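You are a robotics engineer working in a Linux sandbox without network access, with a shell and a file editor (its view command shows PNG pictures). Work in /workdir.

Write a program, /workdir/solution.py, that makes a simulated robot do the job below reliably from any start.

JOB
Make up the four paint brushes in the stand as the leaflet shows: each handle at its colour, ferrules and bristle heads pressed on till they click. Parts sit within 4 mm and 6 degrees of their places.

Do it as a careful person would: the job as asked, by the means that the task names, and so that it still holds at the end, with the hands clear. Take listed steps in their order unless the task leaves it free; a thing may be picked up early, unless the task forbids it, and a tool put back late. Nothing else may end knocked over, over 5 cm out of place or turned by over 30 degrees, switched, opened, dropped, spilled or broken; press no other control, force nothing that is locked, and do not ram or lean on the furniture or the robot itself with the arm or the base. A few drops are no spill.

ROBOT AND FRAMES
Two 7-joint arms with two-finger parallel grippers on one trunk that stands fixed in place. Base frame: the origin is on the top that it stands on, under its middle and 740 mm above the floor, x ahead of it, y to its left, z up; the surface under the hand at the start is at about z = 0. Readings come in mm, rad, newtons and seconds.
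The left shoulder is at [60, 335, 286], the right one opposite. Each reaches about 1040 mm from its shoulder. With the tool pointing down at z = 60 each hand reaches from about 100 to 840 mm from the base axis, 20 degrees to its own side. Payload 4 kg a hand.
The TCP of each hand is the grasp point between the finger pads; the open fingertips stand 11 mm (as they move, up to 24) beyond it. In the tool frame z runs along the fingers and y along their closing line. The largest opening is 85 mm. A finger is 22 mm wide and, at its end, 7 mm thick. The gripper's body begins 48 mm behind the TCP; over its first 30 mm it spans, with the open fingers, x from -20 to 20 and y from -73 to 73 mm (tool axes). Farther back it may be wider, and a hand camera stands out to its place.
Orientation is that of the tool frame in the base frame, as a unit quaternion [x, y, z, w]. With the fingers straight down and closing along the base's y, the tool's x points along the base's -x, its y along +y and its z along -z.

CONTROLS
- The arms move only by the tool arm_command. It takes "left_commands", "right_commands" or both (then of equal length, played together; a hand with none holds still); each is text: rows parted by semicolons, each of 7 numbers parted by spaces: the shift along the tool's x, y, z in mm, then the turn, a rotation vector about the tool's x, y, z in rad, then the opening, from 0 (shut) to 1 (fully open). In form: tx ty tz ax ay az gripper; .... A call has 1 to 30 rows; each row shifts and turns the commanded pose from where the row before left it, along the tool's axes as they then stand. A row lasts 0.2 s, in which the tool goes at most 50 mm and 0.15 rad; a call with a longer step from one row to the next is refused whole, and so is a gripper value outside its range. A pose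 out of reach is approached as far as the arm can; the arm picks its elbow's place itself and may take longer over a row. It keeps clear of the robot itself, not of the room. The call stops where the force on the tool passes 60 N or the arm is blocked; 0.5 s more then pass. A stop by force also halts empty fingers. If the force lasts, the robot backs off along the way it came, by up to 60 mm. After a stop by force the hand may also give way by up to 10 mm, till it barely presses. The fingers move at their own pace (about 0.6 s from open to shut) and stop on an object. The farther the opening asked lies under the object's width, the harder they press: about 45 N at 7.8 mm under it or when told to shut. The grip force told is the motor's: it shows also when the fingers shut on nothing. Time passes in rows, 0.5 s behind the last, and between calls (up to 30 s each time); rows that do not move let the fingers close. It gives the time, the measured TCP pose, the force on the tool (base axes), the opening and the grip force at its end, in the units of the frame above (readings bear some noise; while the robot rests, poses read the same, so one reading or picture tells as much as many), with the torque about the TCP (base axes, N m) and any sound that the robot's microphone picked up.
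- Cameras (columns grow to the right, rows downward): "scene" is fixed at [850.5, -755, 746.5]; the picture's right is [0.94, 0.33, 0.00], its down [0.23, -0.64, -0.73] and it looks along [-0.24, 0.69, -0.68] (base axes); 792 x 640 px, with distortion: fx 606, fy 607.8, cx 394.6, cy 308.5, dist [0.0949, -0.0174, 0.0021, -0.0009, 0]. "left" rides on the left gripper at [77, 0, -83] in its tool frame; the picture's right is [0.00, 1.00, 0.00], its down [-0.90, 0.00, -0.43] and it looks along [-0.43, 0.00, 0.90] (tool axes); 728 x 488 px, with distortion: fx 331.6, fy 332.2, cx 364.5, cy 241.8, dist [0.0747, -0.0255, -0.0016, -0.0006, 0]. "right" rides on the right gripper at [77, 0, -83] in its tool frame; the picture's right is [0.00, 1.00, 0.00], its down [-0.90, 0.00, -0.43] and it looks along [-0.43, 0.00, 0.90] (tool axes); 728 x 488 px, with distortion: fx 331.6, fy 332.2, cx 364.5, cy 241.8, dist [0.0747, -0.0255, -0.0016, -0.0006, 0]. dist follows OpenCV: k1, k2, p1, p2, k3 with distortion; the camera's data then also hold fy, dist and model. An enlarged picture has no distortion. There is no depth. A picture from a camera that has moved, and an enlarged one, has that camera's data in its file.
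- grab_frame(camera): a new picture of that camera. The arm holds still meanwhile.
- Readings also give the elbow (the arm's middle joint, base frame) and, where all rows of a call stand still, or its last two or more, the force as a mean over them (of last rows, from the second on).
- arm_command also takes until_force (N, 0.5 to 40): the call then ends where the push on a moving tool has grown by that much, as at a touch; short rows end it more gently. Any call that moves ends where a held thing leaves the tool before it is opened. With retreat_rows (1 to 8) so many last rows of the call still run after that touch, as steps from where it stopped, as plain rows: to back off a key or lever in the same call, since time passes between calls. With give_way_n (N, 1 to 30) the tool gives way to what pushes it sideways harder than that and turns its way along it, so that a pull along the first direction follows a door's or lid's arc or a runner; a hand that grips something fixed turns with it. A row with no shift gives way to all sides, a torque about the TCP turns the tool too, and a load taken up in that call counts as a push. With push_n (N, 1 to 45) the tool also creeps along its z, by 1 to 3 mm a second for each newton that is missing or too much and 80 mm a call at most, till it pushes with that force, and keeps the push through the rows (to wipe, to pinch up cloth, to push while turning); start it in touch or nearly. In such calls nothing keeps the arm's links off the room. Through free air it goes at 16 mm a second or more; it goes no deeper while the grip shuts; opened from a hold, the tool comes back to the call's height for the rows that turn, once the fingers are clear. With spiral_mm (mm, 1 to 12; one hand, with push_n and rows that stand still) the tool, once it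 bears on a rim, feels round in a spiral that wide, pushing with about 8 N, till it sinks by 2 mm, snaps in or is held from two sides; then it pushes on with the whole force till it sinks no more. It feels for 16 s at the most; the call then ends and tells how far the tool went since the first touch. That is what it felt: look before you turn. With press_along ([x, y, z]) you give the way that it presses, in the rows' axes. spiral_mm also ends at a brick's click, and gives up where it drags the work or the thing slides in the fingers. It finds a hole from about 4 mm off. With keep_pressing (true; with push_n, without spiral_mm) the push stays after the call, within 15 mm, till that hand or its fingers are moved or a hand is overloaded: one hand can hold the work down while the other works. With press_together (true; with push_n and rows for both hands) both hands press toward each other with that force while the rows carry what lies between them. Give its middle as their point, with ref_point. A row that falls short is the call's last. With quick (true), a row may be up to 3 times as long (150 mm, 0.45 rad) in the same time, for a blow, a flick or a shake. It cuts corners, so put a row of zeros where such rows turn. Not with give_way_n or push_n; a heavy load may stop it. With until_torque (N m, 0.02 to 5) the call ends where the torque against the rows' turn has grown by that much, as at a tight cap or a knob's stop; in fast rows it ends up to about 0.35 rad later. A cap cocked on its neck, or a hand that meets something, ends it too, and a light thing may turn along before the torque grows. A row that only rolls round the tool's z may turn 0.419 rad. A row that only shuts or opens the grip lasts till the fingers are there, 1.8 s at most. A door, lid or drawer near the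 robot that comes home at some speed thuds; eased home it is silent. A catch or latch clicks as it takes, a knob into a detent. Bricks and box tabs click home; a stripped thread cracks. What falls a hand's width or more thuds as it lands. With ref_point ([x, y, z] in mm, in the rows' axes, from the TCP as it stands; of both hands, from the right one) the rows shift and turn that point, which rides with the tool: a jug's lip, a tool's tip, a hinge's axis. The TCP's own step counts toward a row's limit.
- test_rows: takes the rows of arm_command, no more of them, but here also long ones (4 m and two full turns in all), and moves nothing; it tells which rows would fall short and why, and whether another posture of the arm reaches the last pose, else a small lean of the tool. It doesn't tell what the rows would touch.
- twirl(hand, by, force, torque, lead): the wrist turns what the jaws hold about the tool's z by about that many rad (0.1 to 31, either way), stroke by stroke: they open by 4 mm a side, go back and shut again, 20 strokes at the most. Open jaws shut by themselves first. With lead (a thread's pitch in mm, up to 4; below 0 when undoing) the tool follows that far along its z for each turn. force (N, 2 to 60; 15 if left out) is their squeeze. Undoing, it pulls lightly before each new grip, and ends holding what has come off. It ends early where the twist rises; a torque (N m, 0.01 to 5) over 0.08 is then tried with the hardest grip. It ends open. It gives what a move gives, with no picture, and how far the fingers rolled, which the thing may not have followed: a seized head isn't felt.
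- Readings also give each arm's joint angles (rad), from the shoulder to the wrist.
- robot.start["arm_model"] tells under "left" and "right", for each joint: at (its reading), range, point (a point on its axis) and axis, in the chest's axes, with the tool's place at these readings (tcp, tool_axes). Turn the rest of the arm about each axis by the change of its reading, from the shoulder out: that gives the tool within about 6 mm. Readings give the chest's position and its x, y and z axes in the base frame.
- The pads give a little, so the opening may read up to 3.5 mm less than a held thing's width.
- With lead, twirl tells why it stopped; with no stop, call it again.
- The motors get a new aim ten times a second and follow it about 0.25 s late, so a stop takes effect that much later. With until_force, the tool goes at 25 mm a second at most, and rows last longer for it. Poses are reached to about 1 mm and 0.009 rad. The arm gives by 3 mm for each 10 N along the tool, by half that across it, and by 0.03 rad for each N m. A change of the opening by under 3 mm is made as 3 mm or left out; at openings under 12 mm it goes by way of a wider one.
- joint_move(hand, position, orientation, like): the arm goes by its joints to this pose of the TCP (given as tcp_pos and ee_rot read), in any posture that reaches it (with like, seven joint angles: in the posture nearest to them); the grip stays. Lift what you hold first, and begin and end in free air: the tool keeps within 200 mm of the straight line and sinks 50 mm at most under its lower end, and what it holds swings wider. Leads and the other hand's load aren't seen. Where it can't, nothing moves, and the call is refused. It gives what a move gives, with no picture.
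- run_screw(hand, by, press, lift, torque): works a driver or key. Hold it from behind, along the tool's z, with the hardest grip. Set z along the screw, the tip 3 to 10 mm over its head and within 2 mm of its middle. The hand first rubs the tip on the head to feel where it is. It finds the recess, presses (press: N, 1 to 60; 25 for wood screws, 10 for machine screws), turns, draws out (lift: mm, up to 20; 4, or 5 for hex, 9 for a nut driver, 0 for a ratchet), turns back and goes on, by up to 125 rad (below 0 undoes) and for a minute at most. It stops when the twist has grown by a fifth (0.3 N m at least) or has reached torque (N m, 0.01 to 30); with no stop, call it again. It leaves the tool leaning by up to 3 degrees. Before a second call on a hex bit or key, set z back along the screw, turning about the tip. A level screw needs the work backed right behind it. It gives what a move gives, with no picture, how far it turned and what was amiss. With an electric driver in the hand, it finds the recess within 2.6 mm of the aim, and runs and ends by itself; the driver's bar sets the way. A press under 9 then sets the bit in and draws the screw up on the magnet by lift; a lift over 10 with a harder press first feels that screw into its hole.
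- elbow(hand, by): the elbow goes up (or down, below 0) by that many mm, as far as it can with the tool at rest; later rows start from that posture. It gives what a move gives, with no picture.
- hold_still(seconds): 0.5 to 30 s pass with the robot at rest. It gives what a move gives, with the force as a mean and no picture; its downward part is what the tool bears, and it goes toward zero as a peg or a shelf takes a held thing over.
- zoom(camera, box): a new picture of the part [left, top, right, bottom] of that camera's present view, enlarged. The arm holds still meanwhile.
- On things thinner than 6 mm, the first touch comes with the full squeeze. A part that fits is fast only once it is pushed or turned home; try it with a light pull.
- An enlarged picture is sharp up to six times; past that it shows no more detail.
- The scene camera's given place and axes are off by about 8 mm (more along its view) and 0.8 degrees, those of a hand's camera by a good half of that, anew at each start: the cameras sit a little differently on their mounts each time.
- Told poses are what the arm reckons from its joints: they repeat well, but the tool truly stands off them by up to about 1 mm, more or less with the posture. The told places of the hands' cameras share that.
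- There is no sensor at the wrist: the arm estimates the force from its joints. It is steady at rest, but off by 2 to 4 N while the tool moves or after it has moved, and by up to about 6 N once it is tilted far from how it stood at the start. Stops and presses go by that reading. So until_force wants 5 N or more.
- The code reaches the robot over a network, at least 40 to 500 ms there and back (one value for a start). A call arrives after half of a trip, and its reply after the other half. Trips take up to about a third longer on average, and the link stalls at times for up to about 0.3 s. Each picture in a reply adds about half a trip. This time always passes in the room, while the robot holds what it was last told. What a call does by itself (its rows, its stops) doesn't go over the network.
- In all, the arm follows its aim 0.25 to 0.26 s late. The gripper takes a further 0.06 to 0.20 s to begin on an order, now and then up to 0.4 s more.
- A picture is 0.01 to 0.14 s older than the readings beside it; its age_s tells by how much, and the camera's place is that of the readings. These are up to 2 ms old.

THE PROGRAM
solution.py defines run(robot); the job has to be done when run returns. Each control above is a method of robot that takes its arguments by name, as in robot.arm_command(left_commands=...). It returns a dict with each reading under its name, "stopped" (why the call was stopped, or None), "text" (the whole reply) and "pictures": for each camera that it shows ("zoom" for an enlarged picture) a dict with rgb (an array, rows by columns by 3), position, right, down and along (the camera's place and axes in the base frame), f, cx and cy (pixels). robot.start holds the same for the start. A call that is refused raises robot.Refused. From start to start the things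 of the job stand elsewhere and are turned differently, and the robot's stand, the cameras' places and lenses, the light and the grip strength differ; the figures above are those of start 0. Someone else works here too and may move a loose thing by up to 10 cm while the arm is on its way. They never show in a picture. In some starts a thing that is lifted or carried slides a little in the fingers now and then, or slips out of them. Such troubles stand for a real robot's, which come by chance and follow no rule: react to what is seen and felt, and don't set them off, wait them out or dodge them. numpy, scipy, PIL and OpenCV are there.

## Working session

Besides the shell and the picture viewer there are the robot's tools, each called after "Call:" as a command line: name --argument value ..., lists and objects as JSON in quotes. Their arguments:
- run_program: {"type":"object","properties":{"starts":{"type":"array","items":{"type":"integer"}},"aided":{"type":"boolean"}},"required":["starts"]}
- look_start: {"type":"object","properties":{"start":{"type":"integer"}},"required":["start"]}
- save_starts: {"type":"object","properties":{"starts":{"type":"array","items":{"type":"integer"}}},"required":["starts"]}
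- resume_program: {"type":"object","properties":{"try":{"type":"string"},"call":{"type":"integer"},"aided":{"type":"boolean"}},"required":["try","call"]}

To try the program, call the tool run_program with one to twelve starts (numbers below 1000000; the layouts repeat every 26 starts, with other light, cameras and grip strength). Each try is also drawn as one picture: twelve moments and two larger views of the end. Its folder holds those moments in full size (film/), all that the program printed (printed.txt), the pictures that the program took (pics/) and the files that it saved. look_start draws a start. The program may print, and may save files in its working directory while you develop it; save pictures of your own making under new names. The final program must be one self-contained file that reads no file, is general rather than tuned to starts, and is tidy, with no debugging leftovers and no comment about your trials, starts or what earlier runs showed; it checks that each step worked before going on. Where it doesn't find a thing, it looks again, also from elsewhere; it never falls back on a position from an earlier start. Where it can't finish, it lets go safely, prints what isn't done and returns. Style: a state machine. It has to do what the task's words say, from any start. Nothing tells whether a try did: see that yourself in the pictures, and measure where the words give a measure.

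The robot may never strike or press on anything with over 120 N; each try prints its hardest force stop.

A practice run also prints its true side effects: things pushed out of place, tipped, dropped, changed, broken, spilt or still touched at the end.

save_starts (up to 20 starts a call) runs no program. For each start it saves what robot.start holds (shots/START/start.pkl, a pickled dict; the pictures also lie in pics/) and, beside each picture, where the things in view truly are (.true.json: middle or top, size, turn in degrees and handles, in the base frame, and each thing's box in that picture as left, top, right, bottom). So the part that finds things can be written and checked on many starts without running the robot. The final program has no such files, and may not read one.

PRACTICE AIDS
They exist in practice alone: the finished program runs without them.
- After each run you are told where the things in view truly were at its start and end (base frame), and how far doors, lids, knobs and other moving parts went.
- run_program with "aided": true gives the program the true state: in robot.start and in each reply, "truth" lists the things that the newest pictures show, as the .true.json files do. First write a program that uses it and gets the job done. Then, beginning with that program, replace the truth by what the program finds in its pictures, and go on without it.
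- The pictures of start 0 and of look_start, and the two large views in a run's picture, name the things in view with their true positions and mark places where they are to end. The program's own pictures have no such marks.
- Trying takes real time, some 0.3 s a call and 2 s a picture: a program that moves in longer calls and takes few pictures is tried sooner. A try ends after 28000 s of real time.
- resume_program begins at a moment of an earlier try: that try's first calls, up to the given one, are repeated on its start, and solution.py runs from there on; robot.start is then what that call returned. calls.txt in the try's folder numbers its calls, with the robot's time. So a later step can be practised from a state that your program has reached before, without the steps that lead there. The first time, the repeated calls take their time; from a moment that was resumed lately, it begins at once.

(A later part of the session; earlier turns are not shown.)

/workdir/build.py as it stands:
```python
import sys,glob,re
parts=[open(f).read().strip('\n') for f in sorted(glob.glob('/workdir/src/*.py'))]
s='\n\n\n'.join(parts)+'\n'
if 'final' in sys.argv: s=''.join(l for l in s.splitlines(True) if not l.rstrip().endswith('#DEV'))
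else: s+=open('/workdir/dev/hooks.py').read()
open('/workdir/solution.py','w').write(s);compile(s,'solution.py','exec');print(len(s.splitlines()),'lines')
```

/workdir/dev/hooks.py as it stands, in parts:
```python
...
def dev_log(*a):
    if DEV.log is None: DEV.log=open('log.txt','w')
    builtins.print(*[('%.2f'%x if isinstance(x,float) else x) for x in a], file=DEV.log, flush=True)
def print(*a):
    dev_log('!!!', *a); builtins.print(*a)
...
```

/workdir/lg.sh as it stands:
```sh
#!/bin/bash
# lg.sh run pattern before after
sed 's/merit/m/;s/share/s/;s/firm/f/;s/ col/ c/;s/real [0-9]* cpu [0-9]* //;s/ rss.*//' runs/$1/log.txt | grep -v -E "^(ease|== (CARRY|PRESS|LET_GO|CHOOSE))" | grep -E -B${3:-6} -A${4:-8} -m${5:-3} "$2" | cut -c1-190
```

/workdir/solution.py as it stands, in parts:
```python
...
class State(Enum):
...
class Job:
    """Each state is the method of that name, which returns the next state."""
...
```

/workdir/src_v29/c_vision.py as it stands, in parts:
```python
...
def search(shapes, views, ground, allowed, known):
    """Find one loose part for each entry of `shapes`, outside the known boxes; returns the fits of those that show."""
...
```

Call:
run_program --starts '[1009,1010,1011,1012,1013,1014]' --aided true

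```text
start 1009: the program ran to its end; ended at 1164 s after 639 calls; force stops 0; side effects: none; picture: runs/031_start1009/film.png
truly, at the start (base frame, mm): blue brush handle middle [482.0, -375.0, 17.0], turned 90.0 degrees; orange brush handle middle [482.0, -270.0, 17.0], turned 90.0 degrees; yellow brush handle middle [482.0, 240.0, 17.0], turned 90.0 degrees; red brush handle middle [482.0, 330.0, 17.0], turned 90.0 degrees; double tin ferrule middle [620.0, -436.0, 18.0], turned -95.0 degrees; twin bristle head middle [704.0, 67.0, 13.0], turned 3.0 degrees; twin bristle head middle [690.0, 140.0, 15.0], turned 174.0 degrees; wide tin ferrule middle [647.0, -252.0, 18.0], turned 140.0 degrees; wide bristle head middle [633.0, 176.0, 44.0], turned 90.0 degrees; medium tin ferrule middle [611.0, -150.0, 18.0], turned 85.0 degrees; medium bristle head middle [633.0, 262.0, 44.0], turned 90.0 degrees; narrow tin ferrule middle [649.0, -53.0, 18.0], turned -126.0 degrees; narrow bristle head middle [633.0, 330.0, 44.0], turned 90.0 degrees; brush stand middle [483.0, -15.0, 40.0], turned 90.0 degrees; brush leaflet middle [213.0, -3.0, 133.0], turned 87.0 degrees; brush job board middle [533.0, -15.0, 9.0], turned 90.0 degrees
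truly, at the end (base frame, mm): blue brush handle middle [483.0, -140.0, 102.0], turned -89.0 degrees; orange brush handle middle [483.0, -40.0, 102.0], turned -90.0 degrees; yellow brush handle middle [483.0, 45.0, 102.0], turned -90.0 degrees; red brush handle middle [483.0, 113.0, 102.0], turned -90.0 degrees; double tin ferrule middle [483.0, -140.0, 185.0], turned 92.0 degrees; twin bristle head middle [484.0, -159.0, 218.0], turned -88.0 degrees; twin bristle head middle [483.0, -121.0, 218.0], turned 92.0 degrees; wide tin ferrule middle [483.0, -40.0, 185.0], turned 90.0 degrees; wide bristle head middle [483.0, -40.0, 218.0], turned -90.0 degrees; medium tin ferrule middle [483.0, 45.0, 185.0], turned 90.0 degrees; medium bristle head middle [483.0, 45.0, 218.0], turned 91.0 degrees; narrow tin ferrule middle [483.0, 113.0, 185.0], turned 90.0 degrees; narrow bristle head middle [483.0, 113.0, 218.0], turned 90.0 degrees; brush leaflet middle [213.0, -3.0, 133.0], turned 87.0 degrees
HAND_OVER: the second twin head slipped out of the left hand
All four brushes are made up.

start 1010: the program ran to its end; ended at 1057 s after 660 calls; force stops 0; side effects: none; picture: runs/031_start1010/film.png
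truly, at the start (base frame, mm): blue brush handle middle [482.0, -375.0, 17.0], turned 90.0 degrees; orange brush handle middle [482.0, -270.0, 17.0], turned 90.0 degrees; yellow brush handle middle [482.0, 240.0, 17.0], turned 90.0 degrees; red brush handle middle [482.0, 330.0, 17.0], turned 90.0 degrees; double tin ferrule middle [622.0, -394.0, 18.0], turned -17.0 degrees; twin bristle head middle [693.0, 72.0, 15.0], turned 125.0 degrees; twin bristle head middle [710.0, 143.0, 13.0], turned -109.0 degrees; wide tin ferrule middle [616.0, -264.0, 18.0], turned 12.0 degrees; wide bristle head middle [633.0, 176.0, 44.0], turned 90.0 degrees; medium tin ferrule middle [667.0, -208.0, 18.0], turned -2.0 degrees; medium bristle head middle [633.0, 262.0, 44.0], turned 90.0 degrees; narrow tin ferrule middle [595.0, -135.0, 18.0], turned 168.0 degrees; narrow bristle head middle [633.0, 329.0, 44.0], turned 90.0 degrees; brush stand middle [483.0, -15.0, 40.0], turned 90.0 degrees; brush job board middle [533.0, -15.0, 9.0], turned 90.0 degrees; brush leaflet middle [225.0, 31.0, 133.0], turned 87.0 degrees
truly, at the end (base frame, mm): blue brush handle middle [483.0, -140.0, 102.0], turned -90.0 degrees; orange brush handle middle [483.0, -40.0, 102.0], turned -90.0 degrees; yellow brush handle middle [483.0, 45.0, 102.0], turned -90.0 degrees; red brush handle middle [483.0, 113.0, 102.0], turned -90.0 degrees; double tin ferrule middle [483.0, -140.0, 185.0], turned 90.0 degrees; twin bristle head middle [483.0, -121.0, 218.0], turned 90.0 degrees; twin bristle head middle [483.0, -160.0, 218.0], turned 90.0 degrees; wide tin ferrule middle [483.0, -40.0, 185.0], turned 90.0 degrees; wide bristle head middle [483.0, -40.0, 218.0], turned 90.0 degrees; medium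 tin ferrule middle [483.0, 45.0, 185.0], turned 90.0 degrees; medium bristle head middle [483.0, 45.0, 218.0], turned 90.0 degrees; narrow tin ferrule middle [483.0, 113.0, 185.0], turned 90.0 degrees; narrow bristle head middle [483.0, 113.0, 218.0], turned -90.0 degrees; brush leaflet middle [225.0, 31.0, 133.0], turned 87.0 degrees
PICK: the right hand shut to 0 mm on the orange handle, not 27
All four brushes are made up.

start 1011: the program ran to its end; ended at 1036 s after 629 calls; force stops 0; side effects: none; picture: runs/031_start1011/film.png
truly, at the start (base frame, mm): blue brush handle middle [482.0, -375.0, 17.0], turned 90.0 degrees; orange brush handle middle [482.0, -270.0, 17.0], turned 90.0 degrees; yellow brush handle middle [482.0, 240.0, 17.0], turned 90.0 degrees; red brush handle middle [482.0, 330.0, 17.0], turned 90.0 degrees; double tin ferrule middle [682.0, -366.0, 18.0], turned -142.0 degrees; twin bristle head middle [693.0, 34.0, 15.0], turned -81.0 degrees; twin bristle head middle [676.0, 94.0, 15.0], turned -6.0 degrees; wide tin ferrule middle [619.0, -272.0, 18.0], turned 155.0 degrees; wide bristle head middle [633.0, 176.0, 44.0], turned 90.0 degrees; medium tin ferrule middle [672.0, -189.0, 18.0], turned -134.0 degrees; medium bristle head middle [633.0, 262.0, 44.0], turned 90.0 degrees; narrow tin ferrule middle [623.0, -39.0, 18.0], turned 176.0 degrees; narrow bristle head middle [633.0, 329.0, 44.0], turned 90.0 degrees; brush stand middle [483.0, -15.0, 40.0], turned 90.0 degrees; brush job board middle [533.0, -15.0, 9.0], turned 90.0 degrees; brush leaflet middle [218.0, -9.0, 133.0], turned 89.0 degrees
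truly, at the end (base frame, mm): blue brush handle middle [483.0, -140.0, 102.0], turned -90.0 degrees; orange brush handle middle [483.0, -40.0, 102.0], turned -90.0 degrees; yellow brush handle middle [483.0, 45.0, 102.0], turned -90.0 degrees; red brush handle middle [483.0, 113.0, 102.0], turned -90.0 degrees; double tin ferrule middle [483.0, -140.0, 185.0], turned 90.0 degrees; twin bristle head middle [483.0, -120.0, 218.0], turned 90.0 degrees; twin bristle head middle [483.0, -159.0, 218.0], turned -90.0 degrees; wide tin ferrule middle [483.0, -40.0, 185.0], turned 90.0 degrees; wide bristle head middle [483.0, -40.0, 218.0], turned 90.0 degrees; medium tin ferrule middle [483.0, 45.0, 185.0], turned 90.0 degrees; medium bristle head middle [483.0, 45.0, 218.0], turned 90.0 degrees; narrow tin ferrule middle [483.0, 113.0, 185.0], turned 90.0 degrees; narrow bristle head middle [483.0, 113.0, 218.0], turned 90.0 degrees; brush leaflet middle [218.0, -9.0, 133.0], turned 89.0 degrees
All four brushes are made up.

start 1012: the program ran to its end; ended at 984 s after 642 calls; force stops 0; side effects: none; picture: runs/031_start1012/film.png
truly, at the start (base frame, mm): blue brush handle middle [482.0, -375.0, 17.0], turned 90.0 degrees; orange brush handle middle [482.0, -270.0, 17.0], turned 90.0 degrees; yellow brush handle middle [481.0, 240.0, 17.0], turned 90.0 degrees; red brush handle middle [481.0, 330.0, 17.0], turned 90.0 degrees; double tin ferrule middle [663.0, -381.0, 18.0], turned 71.0 degrees; twin bristle head middle [676.0, 73.0, 15.0], turned 4.0 degrees; twin bristle head middle [572.0, 116.0, 15.0], turned -52.0 degrees; wide tin ferrule middle [631.0, -293.0, 18.0], turned -86.0 degrees; wide bristle head middle [633.0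, 176.0, 44.0], turned 90.0 degrees; medium tin ferrule middle [645.0, -197.0, 18.0], turned 89.0 degrees; medium bristle head middle [633.0, 262.0, 44.0], turned 90.0 degrees; narrow tin ferrule middle [673.0, -131.0, 18.0], turned -53.0 degrees; narrow bristle head middle [633.0, 330.0, 44.0], turned 90.0 degrees; brush leaflet middle [201.0, 38.0, 133.0], turned 88.0 degrees; brush stand middle [483.0, -15.0, 40.0], turned 90.0 degrees; brush job board middle [533.0, -15.0, 9.0], turned 90.0 degrees
truly, at the end (base frame, mm): blue brush handle middle [483.0, -140.0, 102.0], turned -90.0 degrees; orange brush handle middle [483.0, -39.0, 102.0], turned -90.0 degrees; yellow brush handle middle [483.0, 46.0, 102.0], turned -90.0 degrees; red brush handle middle [483.0, 113.0, 102.0], turned -90.0 degrees; double tin ferrule middle [483.0, -140.0, 185.0], turned 90.0 degrees; twin bristle head middle [483.0, -159.0, 218.0], turned -90.0 degrees; twin bristle head middle [483.0, -121.0, 218.0], turned 90.0 degrees; wide tin ferrule middle [483.0, -40.0, 185.0], turned 90.0 degrees; wide bristle head middle [483.0, -40.0, 218.0], turned 90.0 degrees; medium tin ferrule middle [483.0, 46.0, 185.0], turned 90.0 degrees; medium bristle head middle [483.0, 46.0, 218.0], turned 90.0 degrees; narrow tin ferrule middle [483.0, 113.0, 185.0], turned 90.0 degrees; narrow bristle head middle [483.0, 113.0, 218.0], turned 90.0 degrees; brush leaflet middle [201.0, 38.0, 133.0], turned 88.0 degrees
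PICK: the yellow handle slipped out of the left hand
All four brushes are made up.

start 1013: the program ran to its end; ended at 1219 s after 687 calls; force stops 0; side effects: none; picture: runs/031_start1013/film.png
truly, at the start (base frame, mm): blue brush handle middle [676.0, -278.0, 17.0], turned 135.0 degrees; orange brush handle middle [602.0, -204.0, 17.0], turned 135.0 degrees; yellow brush handle middle [241.0, 157.0, 17.0], turned 135.0 degrees; red brush handle middle [178.0, 220.0, 17.0], turned 135.0 degrees; double tin ferrule middle [867.0, -202.0, 16.0], turned -33.0 degrees; twin bristle head middle [509.0, 165.0, 15.0], turned -140.0 degrees; twin bristle head middle [425.0, 137.0, 15.0], turned 44.0 degrees; wide tin ferrule middle [717.0, -66.0, 18.0], turned -37.0 degrees; wide bristle head middle [394.0, 218.0, 44.0], turned 135.0 degrees; medium tin ferrule middle [639.0, -26.0, 26.0], turned 135.0 degrees; medium bristle head middle [333.0, 279.0, 44.0], turned 135.0 degrees; narrow tin ferrule middle [585.0, -56.0, 18.0], turned 163.0 degrees; narrow bristle head middle [285.0, 327.0, 44.0], turned 135.0 degrees; brush stand middle [423.0, -23.0, 40.0], turned 135.0 degrees; brush leaflet middle [251.0, -215.0, 133.0], turned 136.0 degrees; brush job board middle [458.0, 13.0, 9.0], turned 135.0 degrees
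truly, at the end (base frame, mm): blue brush handle middle [511.0, -111.0, 102.0], turned -45.0 degrees; orange brush handle middle [441.0, -40.0, 102.0], turned -45.0 degrees; yellow brush handle middle [380.0, 19.0, 102.0], turned -45.0 degrees; red brush handle middle [332.0, 68.0, 102.0], turned -45.0 degrees; double tin ferrule middle [511.0, -112.0, 185.0], turned 135.0 degrees; twin bristle head middle [498.0, -98.0, 218.0], turned 135.0 degrees; twin bristle head middle [525.0, -125.0, 218.0], turned 135.0 degrees; wide tin ferrule middle [441.0, -40.0, 185.0], turned 135.0 degrees; wide bristle head middle [441.0, -40.0, 218.0], turned 135.0 degrees; medium tin ferrule middle [380.0, 19.0, 185.0], turned 135.0 degrees; medium bristle head middle [380.0, 19.0, 218.0], turned 135.0 degrees; narrow tin ferrule middle [332.0, 68.0, 185.0], turned 135.0 degrees; narrow bristle head middle [332.0, 68.0, 218.0], turned 135.0 degrees; brush leaflet middle [251.0, -215.0, 133.0], turned 136.0 degrees; brush stand middle [423.0, -23.0, 40.0], turned 135.0 degrees
HAND_OVER: the blue handle slipped out of the right hand
All four brushes are made up.

start 1014: the program ran to its end; ended at 1179 s after 599 calls; force stops 0; side effects: none; picture: runs/031_start1014/film.png
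truly, at the start (base frame, mm): blue brush handle middle [482.0, -375.0, 17.0], turned 90.0 degrees; orange brush handle middle [482.0, -270.0, 17.0], turned 90.0 degrees; yellow brush handle middle [482.0, 240.0, 17.0], turned 90.0 degrees; red brush handle middle [482.0, 330.0, 17.0], turned 90.0 degrees; double tin ferrule middle [680.0, -425.0, 18.0], turned 9.0 degrees; twin bristle head middle [633.0, 29.0, 44.0], turned 90.0 degrees; twin bristle head middle [703.0, 48.0, 14.0], turned 103.0 degrees; wide tin ferrule middle [648.0, -223.0, 18.0], turned 157.0 degrees; wide bristle head middle [633.0, 176.0, 44.0], turned 90.0 degrees; medium tin ferrule middle [573.0, -183.0, 18.0], turned 140.0 degrees; medium bristle head middle [633.0, 262.0, 44.0], turned 90.0 degrees; narrow tin ferrule middle [613.0, -41.0, 18.0], turned 174.0 degrees; narrow bristle head middle [633.0, 329.0, 44.0], turned 90.0 degrees; brush stand middle [483.0, -15.0, 40.0], turned 90.0 degrees; brush leaflet middle [200.0, -47.0, 133.0], turned 82.0 degrees; brush job board middle [533.0, -15.0, 9.0], turned 90.0 degrees
truly, at the end (base frame, mm): blue brush handle middle [483.0, -140.0, 102.0], turned -89.0 degrees; orange brush handle middle [483.0, -40.0, 102.0], turned -90.0 degrees; yellow brush handle middle [483.0, 45.0, 102.0], turned -90.0 degrees; red brush handle middle [483.0, 113.0, 102.0], turned -90.0 degrees; double tin ferrule middle [483.0, -140.0, 185.0], turned 91.0 degrees; twin bristle head middle [483.0, -120.0, 218.0], turned 91.0 degrees; twin bristle head middle [484.0, -159.0, 218.0], turned 90.0 degrees; wide tin ferrule middle [483.0, -40.0, 185.0], turned 90.0 degrees; wide bristle head middle [483.0, -40.0, 218.0], turned 90.0 degrees; medium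 tin ferrule middle [483.0, 45.0, 185.0], turned 90.0 degrees; medium bristle head middle [483.0, 45.0, 218.0], turned 90.0 degrees; narrow tin ferrule middle [483.0, 113.0, 185.0], turned 90.0 degrees; narrow bristle head middle [483.0, 113.0, 218.0], turned 90.0 degrees
All four brushes are made up.
```

```bash
cd /workdir && cat > /tmp/s2.py <<'E'
import glob,re,sys
for f in sorted(glob.glob(f'runs/{sys.argv[1]}_start*/log.txt')):
    cur=None
    for l in open(f):
        if 'test slide' in l:
            cur=l.strip()[15:]+':'
        elif cur:
            m=re.search(r'grip .*? merit (\S+) share (\S+).*err \[(.*?)\]',l)
            if m: cur+=' [%s %s e %s]'%(m[1],m[2],','.join(m[3].split()))
            if l.startswith('press'): cur+=' p'+l.split()[1]+('!' if 'True' in l else '')
            if l.startswith('!!!'): cur+=' '+l.strip()
            if l.startswith('== REGRIP'): cur+=' REGRIP'
            if l.startswith('== CHOOSE'): print(f[14:18],cur[:220]);cur=None
E
python /tmp/s2.py 031; ./lg.sh 031_start1010 'shut to 0' 4 6 1
```

```text
1009 yellow handle 18.59 12.40: [0.66 0.61 e -0.4,-0.2,2.7] [0.62 0.63 e -0.5,-0.2,1.8]
1009 red handle 14.38 12.40: [0.67 0.68 e -0.,0.8,-2.7] [0.64 0.69 e -0.6,-0.,0.9]
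1009 blue handle 14.27 12.40: [0.60 0.60 e -0.1,1.7,-2.8] [0.60 0.60 e 0.2,1.5,-2.3]
1009 wide ferrule 7.55 17.30: [0.69 0.66 e 0.5,1.1,-0.6] [0.60 0.64 e 0.,-0.5,-0.4] p16 p26 p36!
1009 double ferrule 7.18 16.70: [0.67 0.66 e -0.1,-0.4,0.4] [0.66 0.66 e -0.2,0.1,1.] p16 p26 p36 p45!
1009 narrow ferrule 6.62 17.30: [0.58 0.60 e 0.6,-0.3,-0.3] [0.51 0.56 e 0.3,0.3,-0.5] p16 p26 p36!
1009 narrow head 21.67 11.60: [0.71 0.76 e -0.3,0.4,-1.3] [0.70 0.75 e 0.2,0.1,1.3] p16 p26!
1009 first twin head 26.16 11.90: [0.67 0.76 e 0.2,-1.2,0.1] [0.66 0.70 e -0.4,-0.4,-0.4] p16!
1010 red handle 17.63 12.30: [0.65 0.70 e 0.5,-1.1,-0.1] [0.65 0.71 e -0.4,-0.8,0.6]
1010 blue handle 18.61 12.30: [0.60 0.59 e 0.3,1.5,-2.6] [0.61 0.61 e 0.2,1.8,-2.4]
1010 orange handle 18.65 12.30: [0.54 0.63 e -0.,-0.1,-0.6] [0.60 0.68 e 0.2,-0.1,-0.1]
1010 wide ferrule 7.03 17.10: [0.69 0.67 e 0.1,-0.3,0.3] [0.69 0.69 e 0.1,0.4,-0.9] p16 p26 p36!
1010 narrow ferrule 7.76 17.10: [0.60 0.61 e 0.7,0.2,-0.] [0.61 0.63 e 0.4,0.9,-0.7] p16 p26 p36 p45!
1010 medium ferrule 7.81 17.10: [0.62 0.64 e 1.,-0.6,-0.1] [0.60 0.63 e 0.8,0.1,-0.2] p16 p26!
1010 wide head 35.84 8.10: [0.65 0.79 e -0.3,-0.6,0.6] [0.72 0.78 e -0.1,-1.1,0.3] p16 p26!
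1010 second twin head 32.38 8.70: [0.64 0.78 e 0.4,-0.,-0.1] [0.70 0.76 e -0.,0.4,0.3] p16 p26!
1010 first twin head 25.84 10.90: [0.65 0.81 e 0.5,-0.1,0.2] [0.72 0.79 e 0.1,-0.1,0.6] p16!
1011 red handle 17.57 12.50: [0.65 0.68 e 0.8,0.,2.8] [0.62 0.67 e 0.3,0.6,1.]
1011 blue handle 15.15 12.50: [0.61 0.59 e 0.9,-0.1,-0.6] [0.61 0.58 e 1.4,0.3,-0.5]
1011 wide ferrule 7.13 17.20: [0.67 0.64 e 1.5,-0.1,0.2] [0.67 0.68 e 1.5,0.9,-0.3] p16 p26!
1011 medium ferrule 6.73 17.20: [0.63 0.63 e 0.8,0.5,-0.1] [0.61 0.63 e 0.4,0.4,0.5] p16 p26 p36!
1011 narrow ferrule 7.18 17.20: [0.55 0.61 e 1.2,0.2,-0.] [0.58 0.61 e 0.5,0.1,0.4] p16 p26 p36!
1011 double ferrule 7.80 17.20: [0.69 0.66 e 1.5,-0.1,1.5] [0.68 0.67 e 0.8,-0.3,0.6] p16 p26!
1011 narrow head 30.40 9.80: [0.66 0.79 e 1.4,-0.1,0.9] [0.70 0.77 e 1.1,-0.3,-0.1] p16 p26!
1011 medium head 32.13 9.00: [0.63 0.78 e 1.4,-0.3,-0.1] [0.68 0.74 e 1.1,-0.5,0.9] p16 p26!
1011 wide head 22.39 11.70: [0.66 0.80 e 0.9,-0.2,0.5] [0.69 0.75 e 0.7,-0.7,0.1] p16!
1011 second twin head 25.62 10.50: [0.69 0.83 e 0.4,1.2,-0.2] [0.69 0.76 e 0.4,0.9,-0.4] p16 p26!
1012 orange handle 21.32 12.40: [0.53 0.57 e 0.9,-0.8,2.6] [0.55 0.60 e 0.2,0.9,0.3]
1012 blue handle 21.19 12.40: [0.61 0.60 e 0.,0.5,-0.1] [0.60 0.58 e -0.5,1.,-0.4]
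1012 yellow handle 19.79 12.40: [0.64 0.58 e -1.4,0.1,2.] [0.63 0.62 e -0.2,-0.8,1.5]
1012 wide ferrule 7.91 17.20: [0.68 0.64 e 0.1,0.3,0.] [0.63 0.64 e 0.5,1.2,-0.1] p16 p26!
1012 medium ferrule 7.68 17.20: [0.67 0.63 e 0.7,0.8,-0.1] [0.60 0.62 e -0.,1.,0.2] p16 p26 p36!
1012 double ferrule 7.17 17.20: [0.65 0.63 e -0.2,-0.3,1.1] p16 p26 p36!
1012 medium head 33.68 8.30: [0.69 0.79 e 0.1,-0.3,0.4] [0.73 0.78 e 0.7,-0.1,0.4] p16 p26!
1012 second twin head 34.36 8.00: [0.68 0.76 e -0.3,0.4,0.3] [0.73 0.76 e -0.1,0.6,0.2] p16 p26!
1012 wide head 36.02 8.00: [0.67 0.75 e 0.7,0.1,-0.3] [0.69 0.71 e 0.7,0.4,0.] p16!
1013 orange handle 14.11 12.30: [0.62 0.66 e 0.8,-0.3,-0.2] [0.60 0.69 e 0.9,0.5,0.3]
1013 blue handle 19.33 12.30: [0.62 0.60 e 1.2,0.5,-0.1] [0.60 0.61 e 0.6,0.7,-0.2]
1013 medium ferrule 8.21 17.20: [0.65 0.67 e 0.5,-0.6,0.9] [0.58 0.67 e 0.4,0.1,-0.3] p16 p26!
1013 narrow ferrule 7.79 16.80: [0.54 0.63 e 0.2,0.3,-0.2] p16 p26!
1013 wide ferrule 7.57 17.20: [0.65 0.68 e -0.4,0.6,0.2] [0.59 0.60 e -0.3,0.6,0.6] p16 p26!
1013 wide head 25.76 10.80: [0.70 0.79 e 0.7,-0.4,0.6] [0.73 0.77 e 1.1,-0.,0.8] p16 p26 p36!
1013 second twin head 31.78 9.20: [0.73 0.82 e 0.7,0.8,-0.8] [0.76 0.79 e 0.4,0.7,-0.5] p16 p26!
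1013 first twin head 27.98 10.00: [0.67 0.78 e -0.2,-0.1,-1.2] [0.68 0.76 e 0.3,0.8,0.4] p16 p26!
1014 orange handle 20.81 12.30: [0.54 0.63 e 1.1,1.4,-0.7] [0.54 0.62 e 0.6,0.4,2.4]
1014 yellow handle 19.18 12.30: [0.66 0.63 e -0.4,-1.4,-1.8] [0.64 0.64 e -0.2,-1.,0.2]
1014 wide ferrule 7.68 17.10: [0.72 0.68 e 0.7,0.5,0.1] [0.68 0.70 e 1.1,0.6,-0.9] p16 p26 p36 p45!
1014 medium ferrule 7.91 17.10: [0.65 0.63 e 1.3,0.6,-0.5] [0.62 0.64 e 1.3,0.7,-0.2] p16 p26!
1014 narrow ferrule 7.26 17.10: [0.51 0.63 e 0.8,0.4,-0.1] p16 p26 p36!
1014 second twin head 27.24 10.90: [0.62 0.80 e 0.2,0.5,-1.5] [0.65 0.79 e 0.9,-0.2,0.5] p16 p26!
   fit 14 found blue handle m 0.72 s 0.63 f 0.56 c 0.98 seen 966 at [  -1.6 -360.2   17.1] err [-0.1 -0.4  0.3] tilt 90.1/90 
== APPROACH orange handle right clock 124 call 63
   fit 15 track orange handle m 0.60 s 0.66 f 0.57 c 0.59 seen 650 at [  -1.7 -254.9   17.3] err [-0.3 -0.1  0.4] tilt 89.8/90 
== PICK orange handle right clock 137 call 67
!!! PICK: the right hand shut to 0 mm on the orange handle, not 27
== RECOVER orange handle right clock 142 call 70
   fit 16 found orange handle m 0.60 s 0.72 f 0.60 c 0.70 seen 275 at [ -10.6 -198.7   17.3] err [-0.2  1.   0.4] tilt 89.8/90 
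== APPROACH yellow handle left clock 146 call 76
   fit 17 track yellow handle m 0.70 s 0.66 f 0.61 c 0.82 seen 750 at [ -2.  254.8  17.3] err [-0.7 -0.4  0.3] tilt 89.8/90 
== PICK yellow handle left clock 159 call 82
== HAND_OVER yellow handle left clock 166 call 86
```

```bash
cd /workdir && cat >> dev/hooks.py <<'E'
FAULTS3=0
if FAULTS3:
    _approach=Job.approach;_align=Job.align;_sd=Job.set_down
    def approach(self):
        for a in self.bench.arms: a.wary=True
        return _approach(self)
    def align(self):
        if sum(p.seated for p in self.bench.parts)==5: dev_log('!!! test giveup');self.troubles=99;return State.CARRY
        return _align(self)
    def set_down(self):
        if self.given_up: dev_log('!!! test giveup again');self.troubles=99;return State.CARRY
        return _sd(self)
    Job.approach=approach;Job.align=align;Job.set_down=set_down
E
python build.py && sed -i 's/^FAULTS3=0/FAULTS3=1/' solution.py
```

```text
2486 lines
```

Call:
run_program --starts '[1015,1018]' --aided true

```text
start 1015: the program ran to its end; ended at 814 s after 260 calls; force stops 0; side effects: none; picture: runs/032_start1015/film.png
truly, at the start (base frame, mm): blue brush handle middle [532.0, -325.0, 17.0], turned 90.0 degrees; orange brush handle middle [532.0, -220.0, 17.0], turned 90.0 degrees; yellow brush handle middle [532.0, 290.0, 17.0], turned 90.0 degrees; red brush handle middle [532.0, 380.0, 17.0], turned 90.0 degrees; double tin ferrule middle [693.0, -365.0, 18.0], turned 10.0 degrees; twin bristle head middle [729.0, 93.0, 15.0], turned 164.0 degrees; twin bristle head middle [624.0, 208.0, 15.0], turned -120.0 degrees; wide tin ferrule middle [662.0, -195.0, 18.0], turned -119.0 degrees; wide bristle head middle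 [683.0, 226.0, 44.0], turned 90.0 degrees; medium tin ferrule middle [683.0, -120.0, 26.0], turned 90.0 degrees; medium bristle head middle [683.0, 312.0, 44.0], turned 90.0 degrees; narrow tin ferrule middle [762.0, 16.0, 13.0], turned -8.0 degrees; narrow bristle head middle [683.0, 379.0, 44.0], turned 90.0 degrees; brush leaflet middle [244.0, -22.0, 133.0], turned 74.0 degrees; brush stand middle [533.0, 35.0, 40.0], turned 90.0 degrees; brush job board middle [583.0, 35.0, 9.0], turned 90.0 degrees
truly, at the end (base frame, mm): blue brush handle middle [533.0, -90.0, 102.0], turned -89.0 degrees; orange brush handle middle [533.0, 10.0, 102.0], turned -90.0 degrees; yellow brush handle middle [533.0, 95.0, 102.0], turned -90.0 degrees; red brush handle middle [533.0, 163.0, 102.0], turned -90.0 degrees; double tin ferrule middle [693.0, -365.0, 18.0], turned 10.0 degrees; twin bristle head middle [729.0, 93.0, 15.0], turned 164.0 degrees; twin bristle head middle [624.0, 208.0, 15.0], turned -120.0 degrees; wide tin ferrule middle [663.0, -54.0, 18.0], turned 177.0 degrees; wide bristle head middle [683.0, 226.0, 44.0], turned 90.0 degrees; medium tin ferrule middle [533.0, 95.0, 185.0], turned 90.0 degrees; medium bristle head middle [683.0, 312.0, 44.0], turned 90.0 degrees; narrow tin ferrule middle [763.0, 16.0, 13.0], turned -8.0 degrees; narrow bristle head middle [683.0, 380.0, 44.0], turned 90.0 degrees
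Not home: double ferrule, wide ferrule, narrow ferrule, first twin head, second twin head, wide head, medium head, narrow head

start 1018: the program ran to its end; ended at 962 s after 280 calls; force stops 0; side effects: none; picture: runs/032_start1018/film.png
truly, at the start (base frame, mm): blue brush handle middle [217.0, -181.0, 17.0], turned 45.0 degrees; orange brush handle middle [291.0, -107.0, 17.0], turned 45.0 degrees; yellow brush handle middle [652.0, 253.0, 17.0], turned 45.0 degrees; red brush handle middle [715.0, 317.0, 17.0], turned 45.0 degrees; double tin ferrule middle [343.0, -340.0, 18.0], turned -32.0 degrees; twin bristle head middle [632.0, -45.0, 15.0], turned 106.0 degrees; twin bristle head middle [697.0, 19.0, 15.0], turned -18.0 degrees; wide tin ferrule middle [402.0, -211.0, 26.0], turned 45.0 degrees; wide bristle head middle [713.0, 101.0, 44.0], turned 45.0 degrees; medium tin ferrule middle [453.0, -79.0, 18.0], turned -109.0 degrees; medium bristle head middle [774.0, 162.0, 44.0], turned 45.0 degrees; narrow tin ferrule middle [561.0, -96.0, 18.0], turned -67.0 degrees; narrow bristle head middle [822.0, 209.0, 44.0], turned 45.0 degrees; brush leaflet middle [381.0, 342.0, 133.0], turned 43.0 degrees; brush stand middle [472.0, 72.0, 40.0], turned 45.0 degrees; brush job board middle [508.0, 37.0, 9.0], turned 45.0 degrees
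truly, at the end (base frame, mm): blue brush handle middle [384.0, -16.0, 102.0], turned -135.0 degrees; orange brush handle middle [454.0, 54.0, 102.0], turned -135.0 degrees; yellow brush handle middle [515.0, 114.0, 102.0], turned -135.0 degrees; red brush handle middle [563.0, 162.0, 102.0], turned -135.0 degrees; double tin ferrule middle [343.0, -340.0, 18.0], turned -32.0 degrees; twin bristle head middle [632.0, -45.0, 15.0], turned 106.0 degrees; twin bristle head middle [697.0, 19.0, 15.0], turned -18.0 degrees; wide tin ferrule middle [402.0, -211.0, 26.0], turned 45.0 degrees; wide bristle head middle [714.0, 101.0, 44.0], turned 45.0 degrees; medium tin ferrule middle [515.0, 114.0, 185.0], turned 45.0 degrees; medium bristle head middle [774.0, 162.0, 44.0], turned 45.0 degrees; narrow tin ferrule middle [649.0, 132.0, 18.0], turned -179.0 degrees; narrow bristle head middle [822.0, 209.0, 44.0], turned 45.0 degrees; brush job board middle [508.0, 37.0, 9.0], turned 45.0 degrees; brush stand middle [472.0, 72.0, 40.0], turned 45.0 degrees; brush leaflet middle [381.0, 342.0, 133.0], turned 43.0 degrees
Not home: double ferrule, wide ferrule, narrow ferrule, first twin head, second twin head, wide head, medium head, narrow head
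```

```bash
cd /workdir && python build.py final && cp solution.py final_v33.py && grep -n "dev_\|DEV\|truth\|open(\|imwrite\|pickle" solution.py; awk 'length>120{print FILENAME": "FNR}' solution.py; python -m pyflakes solution.py 2>&1 | head -3
```

```text
2345 lines
python3.13: No module named pyflakes
```

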